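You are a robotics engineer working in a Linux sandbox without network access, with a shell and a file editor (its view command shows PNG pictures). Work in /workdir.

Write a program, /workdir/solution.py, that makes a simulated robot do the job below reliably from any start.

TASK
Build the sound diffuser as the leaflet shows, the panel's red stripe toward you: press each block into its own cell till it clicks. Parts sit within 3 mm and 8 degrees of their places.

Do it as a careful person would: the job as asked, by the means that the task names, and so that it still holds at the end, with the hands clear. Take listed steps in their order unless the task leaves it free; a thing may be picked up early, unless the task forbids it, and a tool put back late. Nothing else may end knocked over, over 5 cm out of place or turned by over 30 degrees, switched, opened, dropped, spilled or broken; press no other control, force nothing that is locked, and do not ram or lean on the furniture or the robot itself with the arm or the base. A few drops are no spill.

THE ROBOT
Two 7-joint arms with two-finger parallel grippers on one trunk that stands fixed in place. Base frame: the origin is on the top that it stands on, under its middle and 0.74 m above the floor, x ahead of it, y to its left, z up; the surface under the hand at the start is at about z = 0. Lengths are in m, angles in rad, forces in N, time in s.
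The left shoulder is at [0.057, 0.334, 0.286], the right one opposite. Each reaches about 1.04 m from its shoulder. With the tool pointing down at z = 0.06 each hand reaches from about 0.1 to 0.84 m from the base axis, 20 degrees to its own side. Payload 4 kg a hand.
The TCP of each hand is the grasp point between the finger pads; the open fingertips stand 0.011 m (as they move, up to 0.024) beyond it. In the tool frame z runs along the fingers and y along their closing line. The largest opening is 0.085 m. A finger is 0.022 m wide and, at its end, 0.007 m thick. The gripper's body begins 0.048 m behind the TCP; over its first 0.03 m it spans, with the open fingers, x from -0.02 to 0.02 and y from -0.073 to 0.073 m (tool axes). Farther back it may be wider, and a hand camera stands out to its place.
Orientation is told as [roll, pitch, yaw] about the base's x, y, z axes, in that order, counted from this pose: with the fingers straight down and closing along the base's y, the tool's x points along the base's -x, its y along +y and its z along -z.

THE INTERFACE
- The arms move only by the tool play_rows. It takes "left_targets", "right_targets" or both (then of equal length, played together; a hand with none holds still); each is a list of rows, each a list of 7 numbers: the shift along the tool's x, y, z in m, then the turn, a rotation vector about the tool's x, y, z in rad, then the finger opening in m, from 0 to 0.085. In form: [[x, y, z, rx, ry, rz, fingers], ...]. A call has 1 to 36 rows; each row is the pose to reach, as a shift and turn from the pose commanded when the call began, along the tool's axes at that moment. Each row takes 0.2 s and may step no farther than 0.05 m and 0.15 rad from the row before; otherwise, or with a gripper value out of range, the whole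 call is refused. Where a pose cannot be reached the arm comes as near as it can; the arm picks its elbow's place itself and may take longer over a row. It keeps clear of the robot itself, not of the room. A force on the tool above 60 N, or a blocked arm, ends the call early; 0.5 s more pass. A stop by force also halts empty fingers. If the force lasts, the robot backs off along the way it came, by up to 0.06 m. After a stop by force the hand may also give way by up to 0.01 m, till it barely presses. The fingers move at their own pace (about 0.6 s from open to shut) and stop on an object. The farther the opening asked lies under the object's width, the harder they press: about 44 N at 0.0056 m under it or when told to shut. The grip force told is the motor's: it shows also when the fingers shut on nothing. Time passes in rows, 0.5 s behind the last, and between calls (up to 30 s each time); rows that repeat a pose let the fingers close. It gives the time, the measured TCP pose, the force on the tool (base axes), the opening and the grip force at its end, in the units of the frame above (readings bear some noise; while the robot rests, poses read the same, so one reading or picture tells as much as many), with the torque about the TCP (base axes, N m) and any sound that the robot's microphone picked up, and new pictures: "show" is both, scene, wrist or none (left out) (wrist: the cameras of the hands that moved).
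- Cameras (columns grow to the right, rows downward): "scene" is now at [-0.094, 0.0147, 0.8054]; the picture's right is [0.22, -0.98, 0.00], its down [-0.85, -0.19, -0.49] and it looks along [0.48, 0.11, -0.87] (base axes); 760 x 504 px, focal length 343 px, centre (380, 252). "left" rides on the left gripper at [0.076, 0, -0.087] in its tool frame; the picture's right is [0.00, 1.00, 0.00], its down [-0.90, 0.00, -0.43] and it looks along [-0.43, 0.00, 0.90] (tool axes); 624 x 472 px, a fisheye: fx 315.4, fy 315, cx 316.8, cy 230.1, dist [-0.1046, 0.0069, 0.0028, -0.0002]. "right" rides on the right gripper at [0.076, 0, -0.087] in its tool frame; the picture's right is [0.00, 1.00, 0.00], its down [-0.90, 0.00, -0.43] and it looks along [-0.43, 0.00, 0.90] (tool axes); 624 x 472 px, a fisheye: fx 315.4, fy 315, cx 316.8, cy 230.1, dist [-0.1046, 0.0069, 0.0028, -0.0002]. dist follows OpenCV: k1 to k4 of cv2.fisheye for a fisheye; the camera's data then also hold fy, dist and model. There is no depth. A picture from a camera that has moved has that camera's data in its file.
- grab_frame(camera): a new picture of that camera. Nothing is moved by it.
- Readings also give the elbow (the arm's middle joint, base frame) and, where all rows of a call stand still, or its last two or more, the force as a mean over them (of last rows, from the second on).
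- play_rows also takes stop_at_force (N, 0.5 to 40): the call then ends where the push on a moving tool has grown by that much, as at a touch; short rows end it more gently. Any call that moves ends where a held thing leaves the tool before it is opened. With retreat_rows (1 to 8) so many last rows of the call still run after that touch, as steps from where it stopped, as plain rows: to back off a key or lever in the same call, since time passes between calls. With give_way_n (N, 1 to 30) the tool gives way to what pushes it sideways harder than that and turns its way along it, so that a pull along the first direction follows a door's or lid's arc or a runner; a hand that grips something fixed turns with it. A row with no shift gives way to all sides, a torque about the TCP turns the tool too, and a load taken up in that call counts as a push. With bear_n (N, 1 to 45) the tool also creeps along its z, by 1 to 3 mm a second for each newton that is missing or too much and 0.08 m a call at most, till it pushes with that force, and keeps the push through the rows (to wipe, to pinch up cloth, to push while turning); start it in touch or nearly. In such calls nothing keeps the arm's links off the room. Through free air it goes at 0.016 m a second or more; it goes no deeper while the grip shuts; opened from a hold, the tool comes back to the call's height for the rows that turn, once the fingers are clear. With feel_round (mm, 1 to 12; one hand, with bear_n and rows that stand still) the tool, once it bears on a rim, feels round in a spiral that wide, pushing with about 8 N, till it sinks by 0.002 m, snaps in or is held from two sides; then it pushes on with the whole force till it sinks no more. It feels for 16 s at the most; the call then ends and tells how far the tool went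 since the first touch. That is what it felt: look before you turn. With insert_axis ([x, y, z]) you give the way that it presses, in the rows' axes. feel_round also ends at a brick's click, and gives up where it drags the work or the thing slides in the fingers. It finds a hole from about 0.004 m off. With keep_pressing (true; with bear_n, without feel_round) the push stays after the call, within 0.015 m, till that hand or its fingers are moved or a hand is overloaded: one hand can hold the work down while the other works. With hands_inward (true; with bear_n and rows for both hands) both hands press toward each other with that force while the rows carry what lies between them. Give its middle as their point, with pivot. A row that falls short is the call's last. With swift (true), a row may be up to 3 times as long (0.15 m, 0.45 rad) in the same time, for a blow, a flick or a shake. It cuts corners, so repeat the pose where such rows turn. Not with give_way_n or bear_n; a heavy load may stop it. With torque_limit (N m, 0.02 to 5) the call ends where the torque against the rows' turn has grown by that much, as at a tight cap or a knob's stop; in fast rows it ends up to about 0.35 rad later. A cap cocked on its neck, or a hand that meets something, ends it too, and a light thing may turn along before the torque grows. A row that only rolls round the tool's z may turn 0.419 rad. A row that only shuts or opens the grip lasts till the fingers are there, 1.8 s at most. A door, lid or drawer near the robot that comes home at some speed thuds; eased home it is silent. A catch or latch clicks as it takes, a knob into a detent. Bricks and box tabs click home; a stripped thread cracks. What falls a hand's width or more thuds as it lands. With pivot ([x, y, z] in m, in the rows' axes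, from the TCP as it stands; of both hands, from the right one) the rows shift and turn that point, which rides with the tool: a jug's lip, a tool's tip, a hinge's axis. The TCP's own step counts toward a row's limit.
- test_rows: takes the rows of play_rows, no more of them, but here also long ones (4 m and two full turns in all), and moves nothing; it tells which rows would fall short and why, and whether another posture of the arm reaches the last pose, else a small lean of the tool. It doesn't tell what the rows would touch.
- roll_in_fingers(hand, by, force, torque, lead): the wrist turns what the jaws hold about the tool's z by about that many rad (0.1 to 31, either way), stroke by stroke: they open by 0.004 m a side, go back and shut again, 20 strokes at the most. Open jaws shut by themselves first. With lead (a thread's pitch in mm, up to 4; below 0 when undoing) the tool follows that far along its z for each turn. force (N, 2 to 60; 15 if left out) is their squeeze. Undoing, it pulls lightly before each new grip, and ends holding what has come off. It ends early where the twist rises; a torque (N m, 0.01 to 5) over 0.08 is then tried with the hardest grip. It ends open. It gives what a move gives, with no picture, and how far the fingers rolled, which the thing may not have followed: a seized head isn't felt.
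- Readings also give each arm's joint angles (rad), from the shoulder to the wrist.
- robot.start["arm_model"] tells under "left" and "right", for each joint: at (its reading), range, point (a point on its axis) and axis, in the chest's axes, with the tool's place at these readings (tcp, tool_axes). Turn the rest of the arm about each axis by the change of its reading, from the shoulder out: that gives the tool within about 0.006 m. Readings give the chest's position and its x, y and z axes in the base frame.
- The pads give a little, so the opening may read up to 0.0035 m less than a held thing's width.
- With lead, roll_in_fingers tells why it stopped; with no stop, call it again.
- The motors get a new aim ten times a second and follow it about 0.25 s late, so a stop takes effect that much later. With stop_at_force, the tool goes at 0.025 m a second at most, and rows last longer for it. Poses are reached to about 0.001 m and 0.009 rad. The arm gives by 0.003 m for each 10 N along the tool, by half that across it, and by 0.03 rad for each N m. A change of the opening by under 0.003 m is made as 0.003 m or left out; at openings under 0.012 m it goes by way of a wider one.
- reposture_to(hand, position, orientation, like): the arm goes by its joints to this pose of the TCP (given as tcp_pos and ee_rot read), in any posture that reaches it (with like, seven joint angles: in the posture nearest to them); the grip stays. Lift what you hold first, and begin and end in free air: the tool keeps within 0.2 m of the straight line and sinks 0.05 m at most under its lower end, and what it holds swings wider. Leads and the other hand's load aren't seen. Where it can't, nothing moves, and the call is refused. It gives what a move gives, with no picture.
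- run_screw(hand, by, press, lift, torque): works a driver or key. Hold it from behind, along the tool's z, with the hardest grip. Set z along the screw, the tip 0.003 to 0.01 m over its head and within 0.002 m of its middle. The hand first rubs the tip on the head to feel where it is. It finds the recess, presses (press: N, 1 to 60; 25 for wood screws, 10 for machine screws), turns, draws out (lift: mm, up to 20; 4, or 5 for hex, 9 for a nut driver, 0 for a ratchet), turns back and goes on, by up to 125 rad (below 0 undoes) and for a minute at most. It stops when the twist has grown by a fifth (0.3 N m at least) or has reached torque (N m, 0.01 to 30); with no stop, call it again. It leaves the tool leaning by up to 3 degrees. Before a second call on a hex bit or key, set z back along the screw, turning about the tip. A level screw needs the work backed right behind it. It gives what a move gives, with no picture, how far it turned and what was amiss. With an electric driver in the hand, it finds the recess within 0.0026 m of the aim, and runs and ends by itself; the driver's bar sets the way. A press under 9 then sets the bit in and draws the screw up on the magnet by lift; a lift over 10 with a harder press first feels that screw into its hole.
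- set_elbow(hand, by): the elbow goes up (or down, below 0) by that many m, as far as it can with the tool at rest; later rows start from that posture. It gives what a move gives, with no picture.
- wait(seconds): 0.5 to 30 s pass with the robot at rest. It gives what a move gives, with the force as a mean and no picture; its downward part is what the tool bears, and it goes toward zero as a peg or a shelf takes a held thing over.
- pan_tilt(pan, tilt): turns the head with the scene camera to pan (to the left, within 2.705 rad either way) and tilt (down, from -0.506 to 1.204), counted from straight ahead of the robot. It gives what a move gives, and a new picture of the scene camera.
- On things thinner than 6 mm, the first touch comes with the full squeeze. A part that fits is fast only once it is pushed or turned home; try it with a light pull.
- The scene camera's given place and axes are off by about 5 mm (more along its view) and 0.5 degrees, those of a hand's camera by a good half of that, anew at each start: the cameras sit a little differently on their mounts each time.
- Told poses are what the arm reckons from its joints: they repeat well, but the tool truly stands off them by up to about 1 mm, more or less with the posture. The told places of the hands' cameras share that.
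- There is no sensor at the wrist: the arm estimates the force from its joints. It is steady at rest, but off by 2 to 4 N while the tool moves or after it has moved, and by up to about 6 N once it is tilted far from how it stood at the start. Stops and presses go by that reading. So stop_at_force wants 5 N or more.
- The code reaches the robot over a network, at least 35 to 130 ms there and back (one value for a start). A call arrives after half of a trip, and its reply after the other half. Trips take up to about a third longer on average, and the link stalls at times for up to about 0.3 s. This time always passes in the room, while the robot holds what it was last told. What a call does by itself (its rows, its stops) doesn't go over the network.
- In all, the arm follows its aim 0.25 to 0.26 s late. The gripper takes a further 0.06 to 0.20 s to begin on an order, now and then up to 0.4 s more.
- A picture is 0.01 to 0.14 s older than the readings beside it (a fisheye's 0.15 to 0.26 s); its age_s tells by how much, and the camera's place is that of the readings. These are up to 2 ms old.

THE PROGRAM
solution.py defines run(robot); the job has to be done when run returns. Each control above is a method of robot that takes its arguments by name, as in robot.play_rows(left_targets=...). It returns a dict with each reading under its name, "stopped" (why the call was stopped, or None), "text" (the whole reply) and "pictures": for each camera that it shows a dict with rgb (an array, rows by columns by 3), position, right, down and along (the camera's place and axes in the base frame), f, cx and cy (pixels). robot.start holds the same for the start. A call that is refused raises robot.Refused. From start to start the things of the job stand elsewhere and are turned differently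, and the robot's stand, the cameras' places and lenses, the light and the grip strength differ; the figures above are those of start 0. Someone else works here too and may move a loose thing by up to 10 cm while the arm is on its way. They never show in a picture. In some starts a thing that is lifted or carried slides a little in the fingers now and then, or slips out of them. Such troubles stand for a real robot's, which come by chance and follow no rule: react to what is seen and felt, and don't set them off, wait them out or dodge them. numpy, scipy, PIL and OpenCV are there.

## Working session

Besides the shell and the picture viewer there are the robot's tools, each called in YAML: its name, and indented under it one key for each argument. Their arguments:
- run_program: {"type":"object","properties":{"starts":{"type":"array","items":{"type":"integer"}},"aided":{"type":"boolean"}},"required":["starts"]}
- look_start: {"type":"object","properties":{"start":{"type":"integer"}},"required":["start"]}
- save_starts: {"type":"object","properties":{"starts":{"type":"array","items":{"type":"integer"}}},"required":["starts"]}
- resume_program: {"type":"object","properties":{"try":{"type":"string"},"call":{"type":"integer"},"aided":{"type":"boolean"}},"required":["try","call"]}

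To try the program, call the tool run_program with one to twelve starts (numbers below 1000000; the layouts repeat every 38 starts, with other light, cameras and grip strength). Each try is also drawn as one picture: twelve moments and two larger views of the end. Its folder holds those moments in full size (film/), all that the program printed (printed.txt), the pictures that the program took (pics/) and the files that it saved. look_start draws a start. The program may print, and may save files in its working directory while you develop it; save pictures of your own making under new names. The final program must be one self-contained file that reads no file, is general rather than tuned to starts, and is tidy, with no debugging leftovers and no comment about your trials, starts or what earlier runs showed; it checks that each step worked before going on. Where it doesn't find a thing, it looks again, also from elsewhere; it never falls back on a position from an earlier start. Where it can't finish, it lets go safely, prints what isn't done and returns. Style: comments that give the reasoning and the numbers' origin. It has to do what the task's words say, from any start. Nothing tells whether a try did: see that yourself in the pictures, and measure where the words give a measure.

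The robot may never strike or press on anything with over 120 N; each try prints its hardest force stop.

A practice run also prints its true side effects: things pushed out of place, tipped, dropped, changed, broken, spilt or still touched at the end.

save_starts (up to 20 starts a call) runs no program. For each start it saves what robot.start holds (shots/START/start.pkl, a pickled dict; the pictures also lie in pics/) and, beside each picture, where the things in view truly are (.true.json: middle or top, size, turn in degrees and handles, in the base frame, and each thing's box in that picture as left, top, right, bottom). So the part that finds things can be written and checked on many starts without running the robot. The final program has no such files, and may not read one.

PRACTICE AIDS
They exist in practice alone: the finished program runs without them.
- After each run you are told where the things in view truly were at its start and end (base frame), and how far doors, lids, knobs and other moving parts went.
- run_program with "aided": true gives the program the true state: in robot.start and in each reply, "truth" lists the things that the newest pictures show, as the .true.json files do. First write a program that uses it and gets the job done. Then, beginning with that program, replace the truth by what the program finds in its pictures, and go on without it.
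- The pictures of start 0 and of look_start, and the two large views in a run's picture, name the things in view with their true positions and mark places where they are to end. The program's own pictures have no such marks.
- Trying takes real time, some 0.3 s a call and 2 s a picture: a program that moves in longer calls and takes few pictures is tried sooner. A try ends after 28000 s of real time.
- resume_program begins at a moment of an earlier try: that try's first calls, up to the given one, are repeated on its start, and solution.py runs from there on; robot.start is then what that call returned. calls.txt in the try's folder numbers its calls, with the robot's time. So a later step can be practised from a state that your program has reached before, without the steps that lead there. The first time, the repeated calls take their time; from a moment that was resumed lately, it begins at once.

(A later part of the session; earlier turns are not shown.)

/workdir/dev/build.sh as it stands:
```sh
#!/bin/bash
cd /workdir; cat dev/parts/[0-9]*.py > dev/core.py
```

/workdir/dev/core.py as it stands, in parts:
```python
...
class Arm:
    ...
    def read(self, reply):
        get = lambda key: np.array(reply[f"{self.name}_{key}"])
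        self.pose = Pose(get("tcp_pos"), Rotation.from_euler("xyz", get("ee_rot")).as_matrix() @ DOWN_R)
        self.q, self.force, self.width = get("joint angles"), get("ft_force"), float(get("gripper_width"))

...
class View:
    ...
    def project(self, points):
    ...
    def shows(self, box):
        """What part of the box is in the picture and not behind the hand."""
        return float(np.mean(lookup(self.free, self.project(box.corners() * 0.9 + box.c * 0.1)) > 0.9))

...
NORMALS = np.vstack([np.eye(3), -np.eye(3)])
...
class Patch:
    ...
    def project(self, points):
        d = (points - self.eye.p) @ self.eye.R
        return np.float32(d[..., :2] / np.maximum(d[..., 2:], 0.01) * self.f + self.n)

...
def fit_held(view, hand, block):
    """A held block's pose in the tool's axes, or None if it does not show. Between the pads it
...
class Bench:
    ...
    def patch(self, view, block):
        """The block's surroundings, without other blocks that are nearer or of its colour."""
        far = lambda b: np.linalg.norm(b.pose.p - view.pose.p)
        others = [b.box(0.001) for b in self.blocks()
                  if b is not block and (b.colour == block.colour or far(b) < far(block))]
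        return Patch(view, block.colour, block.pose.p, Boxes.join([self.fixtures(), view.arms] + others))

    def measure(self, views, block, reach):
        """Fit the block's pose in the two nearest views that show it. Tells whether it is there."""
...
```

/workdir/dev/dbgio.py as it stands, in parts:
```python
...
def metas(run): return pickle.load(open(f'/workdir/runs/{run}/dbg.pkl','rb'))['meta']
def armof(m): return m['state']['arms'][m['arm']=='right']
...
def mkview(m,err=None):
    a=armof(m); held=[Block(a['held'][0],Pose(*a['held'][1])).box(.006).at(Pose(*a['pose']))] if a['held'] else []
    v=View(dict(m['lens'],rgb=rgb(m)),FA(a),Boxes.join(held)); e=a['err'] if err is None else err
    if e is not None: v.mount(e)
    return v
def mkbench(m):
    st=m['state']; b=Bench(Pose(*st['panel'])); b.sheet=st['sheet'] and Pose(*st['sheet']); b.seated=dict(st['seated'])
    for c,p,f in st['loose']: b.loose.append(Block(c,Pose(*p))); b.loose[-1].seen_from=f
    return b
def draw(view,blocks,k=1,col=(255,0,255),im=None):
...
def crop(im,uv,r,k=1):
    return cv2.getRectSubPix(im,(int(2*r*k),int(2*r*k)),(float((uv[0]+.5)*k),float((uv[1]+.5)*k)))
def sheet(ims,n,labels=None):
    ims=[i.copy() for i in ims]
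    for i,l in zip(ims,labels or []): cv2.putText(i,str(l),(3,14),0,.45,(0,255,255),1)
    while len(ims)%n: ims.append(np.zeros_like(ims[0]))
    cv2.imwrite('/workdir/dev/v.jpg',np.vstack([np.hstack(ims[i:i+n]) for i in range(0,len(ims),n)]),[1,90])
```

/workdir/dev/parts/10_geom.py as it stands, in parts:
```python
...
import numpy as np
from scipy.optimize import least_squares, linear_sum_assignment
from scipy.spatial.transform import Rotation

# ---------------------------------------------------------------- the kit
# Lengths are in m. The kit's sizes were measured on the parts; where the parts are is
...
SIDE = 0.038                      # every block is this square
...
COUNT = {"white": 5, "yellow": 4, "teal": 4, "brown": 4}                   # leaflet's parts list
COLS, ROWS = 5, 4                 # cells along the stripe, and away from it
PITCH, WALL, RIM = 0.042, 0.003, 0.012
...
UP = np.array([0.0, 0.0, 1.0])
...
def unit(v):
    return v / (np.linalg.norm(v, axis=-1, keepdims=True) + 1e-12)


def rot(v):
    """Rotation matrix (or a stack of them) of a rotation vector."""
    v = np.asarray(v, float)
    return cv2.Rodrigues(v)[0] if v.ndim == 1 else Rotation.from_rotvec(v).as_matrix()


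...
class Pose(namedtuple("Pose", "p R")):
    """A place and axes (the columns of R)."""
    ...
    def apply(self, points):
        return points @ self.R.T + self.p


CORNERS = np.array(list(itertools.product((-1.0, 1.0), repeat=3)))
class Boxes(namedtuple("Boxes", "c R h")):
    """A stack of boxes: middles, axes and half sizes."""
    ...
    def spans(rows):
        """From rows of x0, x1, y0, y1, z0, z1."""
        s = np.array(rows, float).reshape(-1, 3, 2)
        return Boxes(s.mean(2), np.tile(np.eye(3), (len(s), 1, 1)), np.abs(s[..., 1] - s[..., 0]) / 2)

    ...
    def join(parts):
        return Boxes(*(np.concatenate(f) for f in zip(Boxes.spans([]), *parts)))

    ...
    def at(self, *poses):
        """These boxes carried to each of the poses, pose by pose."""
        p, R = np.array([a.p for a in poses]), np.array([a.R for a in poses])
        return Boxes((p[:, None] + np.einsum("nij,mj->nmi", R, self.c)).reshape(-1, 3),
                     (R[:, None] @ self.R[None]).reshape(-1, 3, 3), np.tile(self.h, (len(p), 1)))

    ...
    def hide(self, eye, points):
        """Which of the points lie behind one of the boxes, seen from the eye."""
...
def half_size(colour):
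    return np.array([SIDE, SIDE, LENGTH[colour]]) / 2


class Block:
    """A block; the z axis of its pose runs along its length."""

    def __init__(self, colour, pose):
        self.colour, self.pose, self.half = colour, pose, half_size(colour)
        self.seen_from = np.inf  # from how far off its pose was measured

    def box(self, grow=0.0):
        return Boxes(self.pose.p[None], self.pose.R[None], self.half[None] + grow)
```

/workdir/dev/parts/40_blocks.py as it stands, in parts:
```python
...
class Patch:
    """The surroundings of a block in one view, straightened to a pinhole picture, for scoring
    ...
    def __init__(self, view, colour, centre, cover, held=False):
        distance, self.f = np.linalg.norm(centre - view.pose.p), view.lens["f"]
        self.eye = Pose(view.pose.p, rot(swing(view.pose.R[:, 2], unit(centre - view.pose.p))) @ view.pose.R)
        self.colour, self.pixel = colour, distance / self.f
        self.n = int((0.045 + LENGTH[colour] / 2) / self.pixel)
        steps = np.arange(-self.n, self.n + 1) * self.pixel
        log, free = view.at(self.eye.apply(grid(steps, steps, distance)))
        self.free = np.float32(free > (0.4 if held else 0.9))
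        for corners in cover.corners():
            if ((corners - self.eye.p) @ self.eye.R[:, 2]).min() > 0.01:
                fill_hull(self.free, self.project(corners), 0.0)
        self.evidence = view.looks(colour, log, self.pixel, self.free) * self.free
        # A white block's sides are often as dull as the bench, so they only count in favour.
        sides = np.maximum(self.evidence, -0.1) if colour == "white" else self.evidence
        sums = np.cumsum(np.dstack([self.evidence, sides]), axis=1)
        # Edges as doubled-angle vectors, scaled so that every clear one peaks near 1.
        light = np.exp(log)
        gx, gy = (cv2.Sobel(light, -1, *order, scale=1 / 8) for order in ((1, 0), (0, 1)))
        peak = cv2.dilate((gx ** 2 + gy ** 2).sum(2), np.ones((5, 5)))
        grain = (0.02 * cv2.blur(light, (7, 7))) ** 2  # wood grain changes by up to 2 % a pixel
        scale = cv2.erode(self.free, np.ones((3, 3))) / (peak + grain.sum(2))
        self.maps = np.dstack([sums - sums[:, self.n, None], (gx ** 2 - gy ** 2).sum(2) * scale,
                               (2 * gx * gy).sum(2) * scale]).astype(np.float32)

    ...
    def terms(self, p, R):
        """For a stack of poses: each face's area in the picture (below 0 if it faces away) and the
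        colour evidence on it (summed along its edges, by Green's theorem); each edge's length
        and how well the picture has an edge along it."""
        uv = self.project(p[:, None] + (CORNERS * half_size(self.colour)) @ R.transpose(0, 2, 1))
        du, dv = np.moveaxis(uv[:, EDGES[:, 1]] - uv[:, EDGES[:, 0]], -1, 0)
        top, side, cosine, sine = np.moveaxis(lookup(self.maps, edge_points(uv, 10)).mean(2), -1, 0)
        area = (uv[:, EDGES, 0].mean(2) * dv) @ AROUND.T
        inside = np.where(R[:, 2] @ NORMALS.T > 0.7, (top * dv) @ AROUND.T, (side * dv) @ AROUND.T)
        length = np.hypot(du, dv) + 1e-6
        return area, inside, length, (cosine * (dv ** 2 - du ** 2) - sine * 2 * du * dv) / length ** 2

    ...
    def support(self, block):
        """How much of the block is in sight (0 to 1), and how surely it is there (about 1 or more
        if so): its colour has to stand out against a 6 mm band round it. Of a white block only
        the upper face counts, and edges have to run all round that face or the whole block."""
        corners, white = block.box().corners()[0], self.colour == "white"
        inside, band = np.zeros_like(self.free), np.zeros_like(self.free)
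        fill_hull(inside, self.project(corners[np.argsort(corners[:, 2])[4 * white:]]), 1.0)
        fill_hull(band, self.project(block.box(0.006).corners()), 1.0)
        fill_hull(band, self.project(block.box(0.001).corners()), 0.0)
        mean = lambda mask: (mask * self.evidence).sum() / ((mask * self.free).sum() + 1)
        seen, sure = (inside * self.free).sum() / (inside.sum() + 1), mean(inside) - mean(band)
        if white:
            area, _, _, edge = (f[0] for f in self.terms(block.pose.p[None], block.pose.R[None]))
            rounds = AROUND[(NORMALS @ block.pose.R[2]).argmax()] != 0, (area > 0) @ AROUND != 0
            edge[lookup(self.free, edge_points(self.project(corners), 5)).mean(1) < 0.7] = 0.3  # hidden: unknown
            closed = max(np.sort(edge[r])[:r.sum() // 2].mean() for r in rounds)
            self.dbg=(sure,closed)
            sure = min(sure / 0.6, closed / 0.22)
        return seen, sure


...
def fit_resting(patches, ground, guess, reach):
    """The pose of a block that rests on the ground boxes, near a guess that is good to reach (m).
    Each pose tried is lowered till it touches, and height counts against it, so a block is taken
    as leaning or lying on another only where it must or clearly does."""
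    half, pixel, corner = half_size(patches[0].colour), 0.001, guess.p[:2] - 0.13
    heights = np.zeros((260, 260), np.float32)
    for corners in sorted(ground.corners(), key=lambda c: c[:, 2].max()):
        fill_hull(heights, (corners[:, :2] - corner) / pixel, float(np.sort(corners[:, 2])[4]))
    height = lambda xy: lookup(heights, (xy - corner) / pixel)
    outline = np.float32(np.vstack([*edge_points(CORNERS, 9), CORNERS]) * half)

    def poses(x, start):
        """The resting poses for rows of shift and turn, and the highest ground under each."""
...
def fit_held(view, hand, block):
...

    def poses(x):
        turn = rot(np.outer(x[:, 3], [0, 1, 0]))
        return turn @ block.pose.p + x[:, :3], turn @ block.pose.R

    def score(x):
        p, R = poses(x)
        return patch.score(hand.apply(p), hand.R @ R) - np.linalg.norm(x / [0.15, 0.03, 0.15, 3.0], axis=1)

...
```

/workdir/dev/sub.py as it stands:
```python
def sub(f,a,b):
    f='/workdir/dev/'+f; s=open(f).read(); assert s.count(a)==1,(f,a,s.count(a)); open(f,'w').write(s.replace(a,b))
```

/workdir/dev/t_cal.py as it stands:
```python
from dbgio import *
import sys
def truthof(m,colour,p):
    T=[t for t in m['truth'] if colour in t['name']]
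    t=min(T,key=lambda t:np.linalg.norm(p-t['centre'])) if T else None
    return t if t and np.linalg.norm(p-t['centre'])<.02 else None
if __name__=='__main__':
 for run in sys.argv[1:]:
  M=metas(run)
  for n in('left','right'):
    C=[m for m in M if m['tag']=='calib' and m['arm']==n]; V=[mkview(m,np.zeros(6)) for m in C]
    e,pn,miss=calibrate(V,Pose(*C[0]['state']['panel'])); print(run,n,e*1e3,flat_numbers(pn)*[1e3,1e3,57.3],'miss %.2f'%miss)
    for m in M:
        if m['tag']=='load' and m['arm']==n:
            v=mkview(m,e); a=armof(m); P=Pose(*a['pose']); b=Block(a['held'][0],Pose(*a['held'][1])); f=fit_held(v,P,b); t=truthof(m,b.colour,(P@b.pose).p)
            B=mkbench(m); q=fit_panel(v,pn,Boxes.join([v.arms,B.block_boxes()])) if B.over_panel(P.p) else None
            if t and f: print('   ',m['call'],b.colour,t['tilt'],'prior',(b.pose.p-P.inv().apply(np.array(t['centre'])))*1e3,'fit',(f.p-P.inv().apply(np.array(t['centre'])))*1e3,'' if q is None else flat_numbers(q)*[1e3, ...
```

View /workdir/dev/v.jpg

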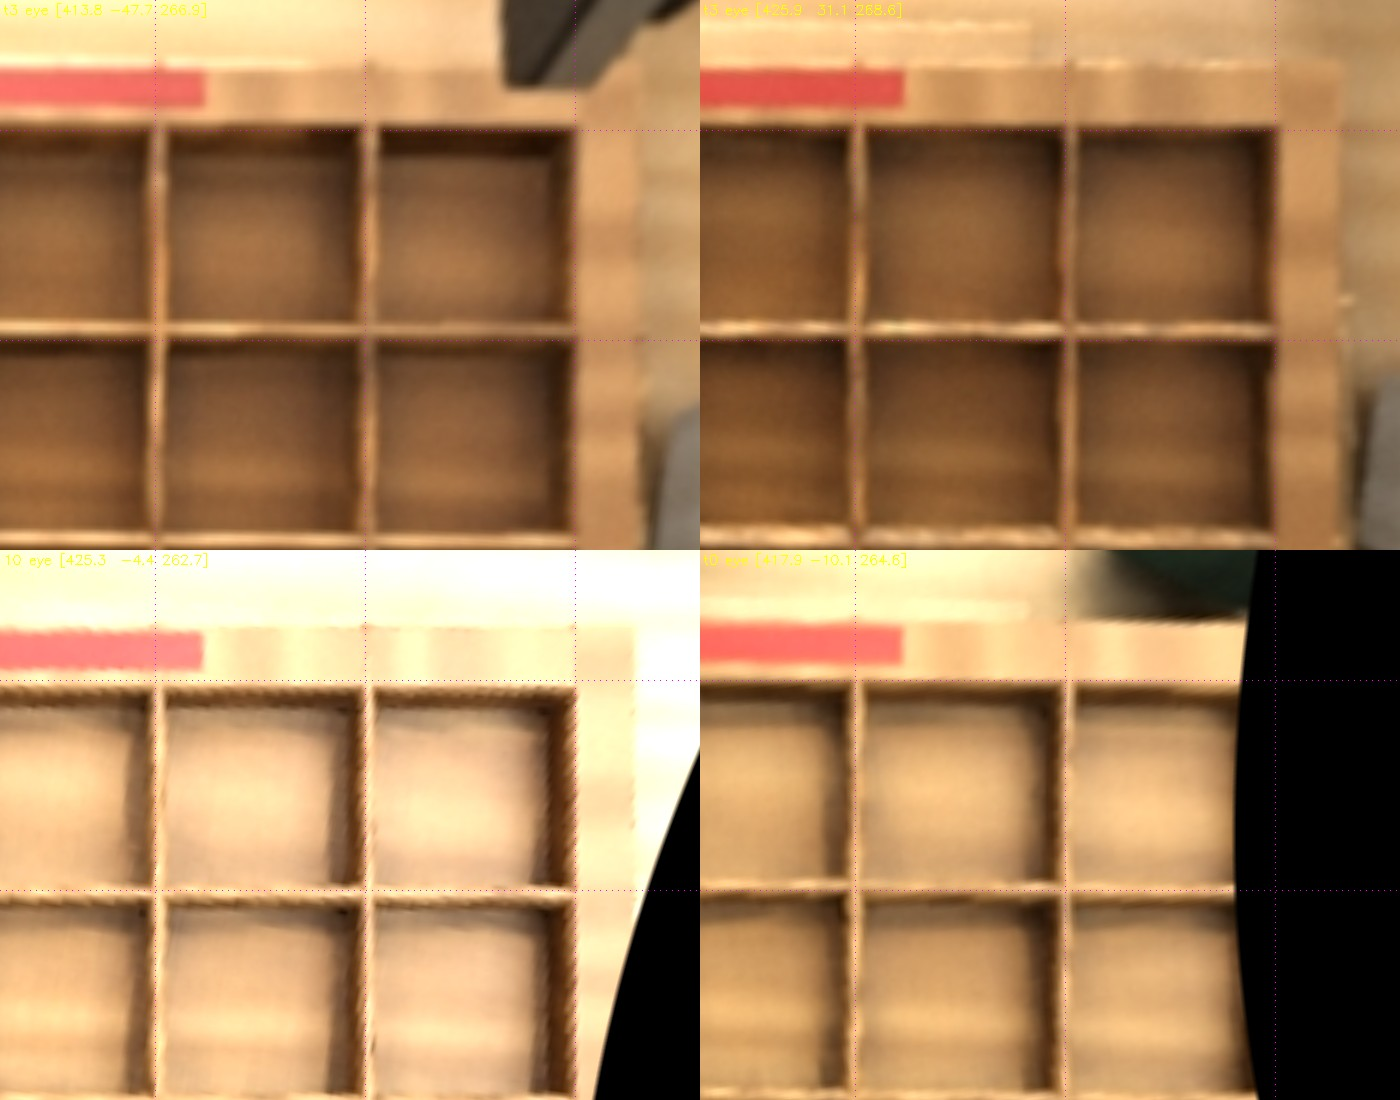

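```bash
cd /workdir/dev; cat > t_prof.py <<'EOF'
from t_cal import *
def profiles(view,block):
    out=[]
    for end,side in itertools.product((-1,1),NORMALS[[0,1,3,4]]):
        ne,ns=block.pose.R[:,2]*end,block.pose.R@side
        mid=block.pose.p+ne*block.half[2]+ns*SIDE/2; eye=unit(view.pose.p-mid)
        if min(ne@eye,ns@eye)<.25: continue
        along=np.cross(ns,ne); across=unit(np.cross(eye,along)); across*=np.sign(across@ns)
        u=np.arange(-.007,.007,.0001); s=np.linspace(-.012,.012,25); best=None
        for k in np.arange(-.06,.061,.015):
            log,free=view.at(mid+s[:,None,None]*(along+k*across)+u[:,None]*across)
            p=np.exp(log).sum(2).mean(0); e=(np.diff(p)**2).sum()
            if best is None or e>best[0]: best=(e,p,free.min())
        out.append((end,best[1],best[2],abs((ns-ne)@across),np.linalg.norm(view.pose.p-mid)/view.lens['f']))
    return out
if __name__=='__main__':
  ims=[];L=[]
  for run in sys.argv[1:]:
    for m in metas(run):
        a=armof(m); P=Pose(*a['pose'])
        if m['tag'] not in('load','hover'): continue
        v=mkview(m)
        if a['held']:
            b=Block(a['held'][0],Pose(*a['held'][1])); b.pose=P@(fit_held(v,P,b) or b.pose)
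        else:
            B=mkbench(m); b=min(B.loose,key=lambda b:np.linalg.norm(b.pose.p-P.p-P.R[:,2]*.11)); B.measure([v],b,.004)
        if b.colour=='white' and len(ims)>3: continue
        t=truthof(m,b.colour,b.pose.p)
        for end,p,fr,w,px in profiles(v,b):
            im=np.zeros((130,280,3),np.uint8); y=120-100*(p-p.min())/np.ptp(p)
            for g in range(0,280,20): im[:,g]=50
            cv2.polylines(im,[np.int32(np.c_[np.arange(len(p))*2,y]*16)],False,(255,255,255),1,cv2.LINE_AA,4)
            ims.append(im); L.append('%s %d %s t%s w%.2f px%.2f c%.2f'%(run[-2:],m['call'],m['tag'][0],t and t['tilt'],w,px*1e3,np.ptp(p)/p.max()))
  sheet(ims[:40],5,L)
EOF
python t_prof.py 010_start0 010_start3 010_start10
```

```text
(no output)
```

View /workdir/dev/v.jpg

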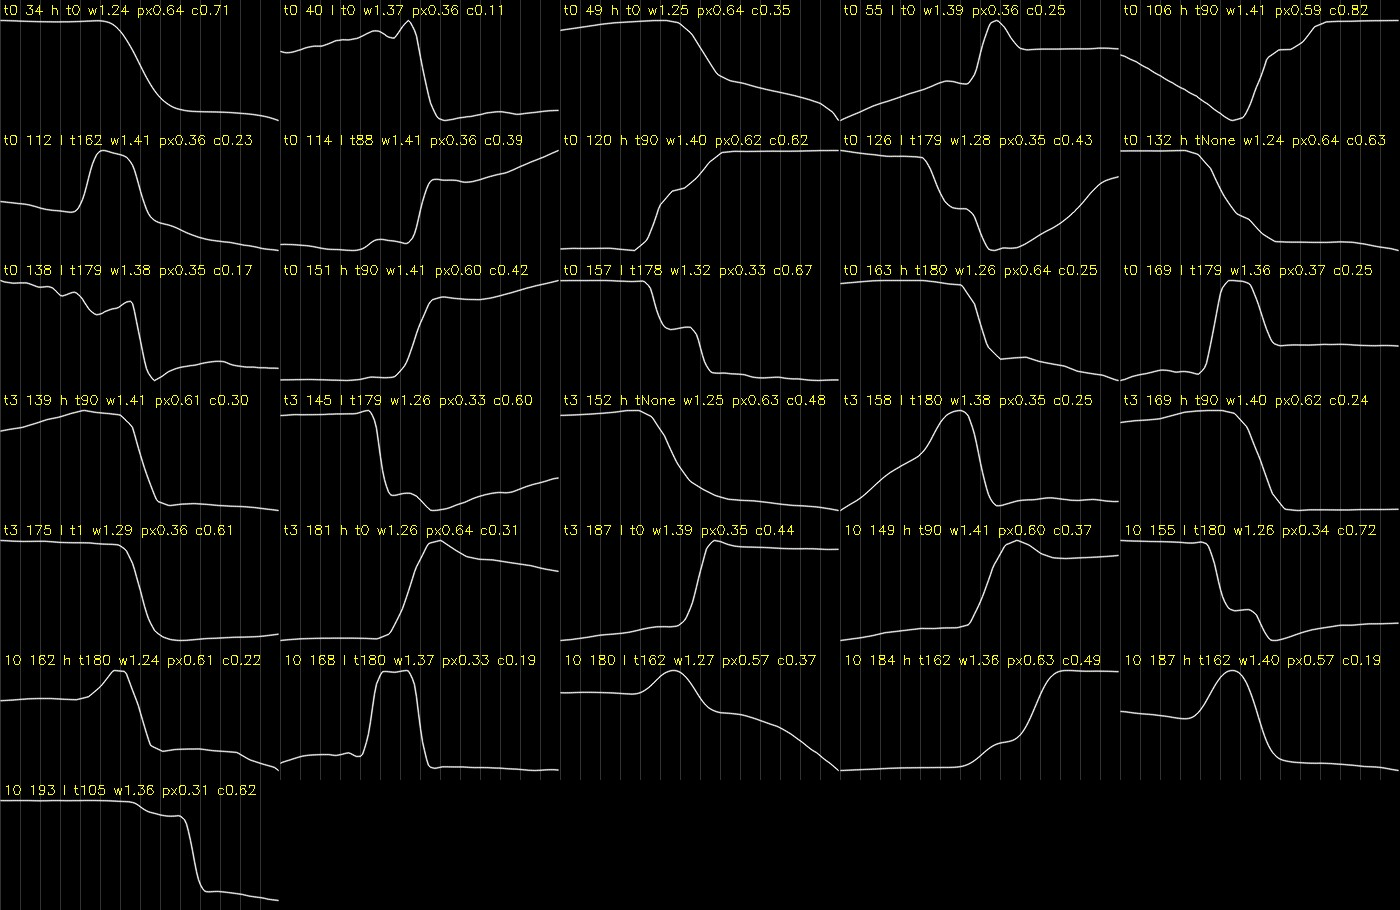

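```bash
cd /workdir/dev; cat > t_phantom.py <<'EOF'
from t_cal import *
ims=[];L=[]
for run in sys.argv[1:]:
    M=metas(run); T=[]; seen=[]
    for i,m in enumerate(M[:-1]):
        T+=m['truth']
        for c,p,f in M[i+1]['state']['loose'] or []:
            p=Pose(*p)
            if all(np.linalg.norm(p.p-t['centre'])>.015 for mm in M[max(0,i-14):i+3] for t in mm['truth'] if c in t['name']) and all(np.linalg.norm(p.p-q)>.02 for q in seen):
                seen.append(p.p)
                if c=='brown' and M[i]['tag']=='survey': continue
                cand=[mm for mm in M[max(0,i-12):i+1] if mm['tag'] in('survey','calib')] if m['tag']=='survey' else [m]
                b=Block(c,p); vs=[mkview(mm) for mm in cand]; v=min(vs,key=lambda v:np.linalg.norm(v.pose.p-p.p)/(v.shows(b.box())+.01))
                print(run,m['call'],m['tag'],c,p.p*1e3,'%.2f'%f)
                ims.append(crop(draw(v,[b],2),v.project(p.p[None])[0],80,2)); L.append('%s %d'%(run[-2:],m['call']))
if ims: sheet(ims[:16],4,L)
EOF
python t_phantom.py 010_start0 010_start3 010_start10
```

```text
010_start0 34 hover white [52.6 57.3 19.4] 0.40
010_start3 32 survey white [268.1 140.7  28. ] 0.31
010_start3 67 hover teal [-50.2 -97.7  19. ] 0.53
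010_start3 84 hover white [233.  126.8  29.6] 0.34
010_start3 114 hover white [243.  151.4  27.6] 0.22
010_start3 145 load yellow [300.  220.   27.5] inf
010_start10 35 hover white [ 43.6 -64.3  15. ] 0.40
```

View /workdir/dev/v.jpg

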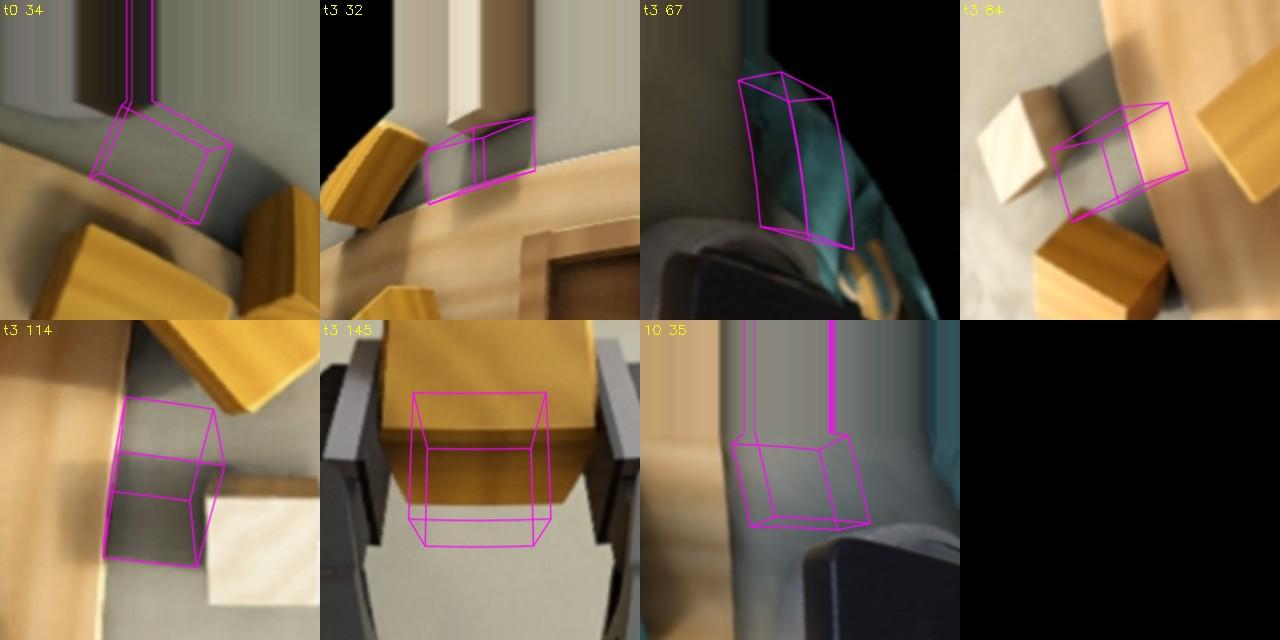

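```bash
cd /workdir/dev; python - <<'EOF'
from sub import sub
sub('parts/10_geom.py','''COLS, ROWS = 5, 4 ''','''CHAMFER, BEVEL = 0.0018, 0.0008   # round a block's foot, and round its head; only the foot clicks in
COLS, ROWS = 5, 4 ''')
sub('parts/10_geom.py','''    def __init__(self, colour, pose):
        self.colour, self.pose, self.half = colour, pose, half_size(colour)
        self.seen_from = np.inf  # from how far off its pose was measured
''','''    def __init__(self, colour, pose, heading=0.0):
        self.colour, self.pose, self.half = colour, pose, half_size(colour)
        self.heading = heading   # evidence that z points to its head (above 0) or to its foot
        self.seen_from = np.inf  # from how far off its pose was measured
        self.sure = 2.0          # how surely it is a block; see Patch.support

    def foot_toward(self, direction):
        """Whether the end that points that way has been seen to be the foot."""
        return self.heading * np.sign(self.pose.R[:, 2] @ direction) < -0.5
''')
# ---- vision
sub('parts/40_blocks.py','''        self.colour, self.pixel = colour, distance / self.f
''','''        self.colour, self.half, self.pixel = colour, half_size(colour), distance / self.f
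''')
sub('parts/40_blocks.py','(CORNERS * half_size(self.colour))','(CORNERS * self.half)')
sub('parts/40_blocks.py','half_size(patches[0].colour), 0.001','patches[0].half, 0.001')
sub('parts/40_blocks.py','            self.dbg=(sure,closed)\n','')
sub('parts/40_blocks.py','''    def poses(x):
        turn = rot(np.outer(x[:, 3], [0, 1, 0]))
        return turn @ block.pose.p + x[:, :3], turn @ block.pose.R

    def score(x):
        p, R = poses(x)
        return patch.score(hand.apply(p), hand.R @ R)''','''    # The far end's chamfer faces away from the camera, so the block looks that much shorter.
    patch.half = block.half - UP * CHAMFER / 2
    nearer = -np.sign(block.pose.R[2, 2]) * CHAMFER / 2

    def poses(x):
        turn = rot(np.outer(x[:, 3], [0, 1, 0]))
        return turn @ block.pose.p + x[:, :3], turn @ block.pose.R

    def score(x):
        p, R = poses(x)
        return patch.score(hand.apply(p + R[..., 2] * nearer), hand.R @ R)''')
s=open('parts/40_blocks.py').read().rstrip('\n')
s+='''


def misfit(profile, u, band, pixel):
    """The least squared misfit of a brightness profile (at the places u) to a band of that width
    between two evenly shaded faces, wherever it lies and however sharp the camera is."""
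    best = np.inf
    for middle, blur in itertools.product(np.arange(-0.002, 0.002, pixel / 4), (0.75, 0.9, 1.1, 1.35, 1.6)):
        before, after = (ndtr((u - middle + s * band / 2) / (blur * pixel)) for s in (1, -1))
        terms = np.c_[np.ones(len(u)), before, after, (1 - before) * u / 0.005, after * u / 0.005]
        best = min(best, np.mean((terms @ np.linalg.lstsq(terms, profile, rcond=None)[0] - profile) ** 2))
    return best


def heading_seen(view, block, cover):
    """Evidence that the block's z axis points to its head. Where an end and a side both show, the
    foot's chamfer lies between them as a band of its own shade; the head's bevel is half as wide."""
    evidence = 0.0
    for end, side in itertools.product((-1, 1), NORMALS[[0, 1, 3, 4]]):
        end_face, side_face = block.pose.R[:, 2] * end, block.pose.R @ side
        middle = block.pose.p + end_face * block.half[2] + side_face * SIDE / 2
        sight, pixel = unit(view.pose.p - middle), np.linalg.norm(view.pose.p - middle) / view.lens["f"]
        if min(end_face @ sight, side_face @ sight) < 0.25 or pixel > 0.0007:
            continue
        along = np.cross(side_face, end_face)
        across, u = unit(np.cross(sight, along)), np.arange(-70, 71) * 0.0001
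        strip = lambda shear: middle + np.linspace(-0.012, 0.012, 25)[:, None, None] * (along + shear * across) + u[:, None] * across
        if view.at(strip(0))[1].min() < 0.4 or cover.hide(view.pose.p, strip(0)[::4, ::35].reshape(-1, 3)).any():
            continue
        # Averaging along the edge takes out the grain; the sharpest average runs truly along it.
        profile = max((np.exp(view.at(strip(shear))[0]).sum(2).mean(0) for shear in np.arange(-0.06, 0.061, 0.015)),
                      key=lambda p: np.square(np.diff(p)).sum())
        steepest = 38 + np.abs(np.diff(profile))[38:-38].argmax()
        profile, u = profile[steepest - 38:steepest + 39] / profile.mean(), u[32:-32]
        head, foot = (misfit(profile, u, size * abs((side_face - end_face) @ across), pixel) + 0.003 ** 2
                      for size in (BEVEL, CHAMFER))
        evidence += end * np.clip(np.log(foot / head), -2, 2)
    return evidence
'''
open('parts/40_blocks.py','w').write(s)
sub('parts/10_geom.py','from scipy.optimize import least_squares, linear_sum_assignment\nfrom scipy.spatial.transform import Rotation\n','from scipy.optimize import least_squares\nfrom scipy.spatial.transform import Rotation\nfrom scipy.special import ndtr\n')
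EOF
./build.sh; cat > t_head.py <<'EOF'
from t_cal import *
import time
for run in sys.argv[1:]:
    out=[]
    for m in metas(run):
        a=armof(m); P=Pose(*a['pose'])
        if m['tag'] not in('load','hover'): continue
        v=mkview(m)
        if a['held']:
            b=Block(a['held'][0],Pose(*a['held'][1])); b.pose=P@(fit_held(v,P,b) or b.pose)
        else:
            B=mkbench(m); b=min(B.loose,key=lambda b:np.linalg.norm(b.pose.p-P.p-P.R[:,2]*.11)); B.measure([v],b,.004)
        t=truthof(m,b.colour,b.pose.p); t0=time.time()
        e=heading_seen(v,b,Boxes.spans([]))*np.sign(b.pose.R[:,2]@(v.pose.p-b.pose.p))
        out.append('%d%s%s t%s %+.1f'%(m['call'],m['tag'][0],b.colour[0],t and t['tilt'],e))
    print(run,' | '.join(out),'%.2fs'%(time.time()-t0))
EOF
python t_head.py 010_start0 010_start3 010_start10
```

```text
010_start0 34hw t0 +0.5 | 40lw t0 +0.2 | 49hw t0 +0.1 | 55lw t0 +1.1 | 63hw t0 -0.1 | 69lw t0 +2.0 | 77hw t0 +0.0 | 83lw t1 +2.0 | 92hw t0 +0.0 | 98lw t7 +2.0 | 106hy t90 -1.5 | 112ly t162 -2.0 | 114ly t88 -0.0 | 120hy t90 -0.2 | 126ly t179 -2.0 | 132hy tNone -1.1 | 138ly t179 +0.3 | 151hy t90 +0.3 | 157ly t178 -2.0 | 163hy t180 +0.1 | 169ly t179 -1.5 0.02s
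010_start3 34hw t0 +0.2 | 40lw t1 +2.0 | 53hw t0 +0.3 | 59lw t1 +0.2 | 67hw t0 +0.6 | 73lw t1 +0.3 | 84hw t0 +0.3 | 90hw tNone -0.0 | 94hw t0 +0.1 | 100lw t0 +0.2 | 112hw t0 +0.0 | 114hw t0 +0.4 | 117hw t0 +0.0 | 120hw t0 +0.0 | 122hw t0 +0.2 | 124hw t0 -0.0 | 130lw t0 +1.4 | 139hy t90 +0.0 | 145ly t179 -1.1 | 152hy tNone +0.3 | 158ly t180 +0.1 | 169hy t90 +0.0 | 175ly t1 +1.3 | 181hy t0 -0.2 | 187ly t0 +0.5 0.02s
010_start10 35hw t0 +0.5 | 41hw tNone -0.1 | 43hw t0 +0.1 | 51lw t0 +0.6 | 62hw t12 +0.6 | 68lw t1 +2.0 | 81hw t0 +1.1 | 87lw t0 +0.0 | 95lt t90 -0.0 | 97hw t0 -0.2 | 103lw t0 +0.0 | 109hw t0 +0.3 | 115lw t1 +0.5 | 123hw t0 +0.6 | 129lw t0 +0.2 | 135hw t0 +0.5 | 141lw t0 -0.0 | 149hy t90 -0.5 | 155ly t180 -2.0 | 162hy t180 +0.2 | 168ly t180 -2.0 | 180ly t162 -0.0 | 182hy t162 -0.0 | 184hy t162 +0.0 | 187hy t162 -0.5 | 193ly t105 -0.1 0.02s
```

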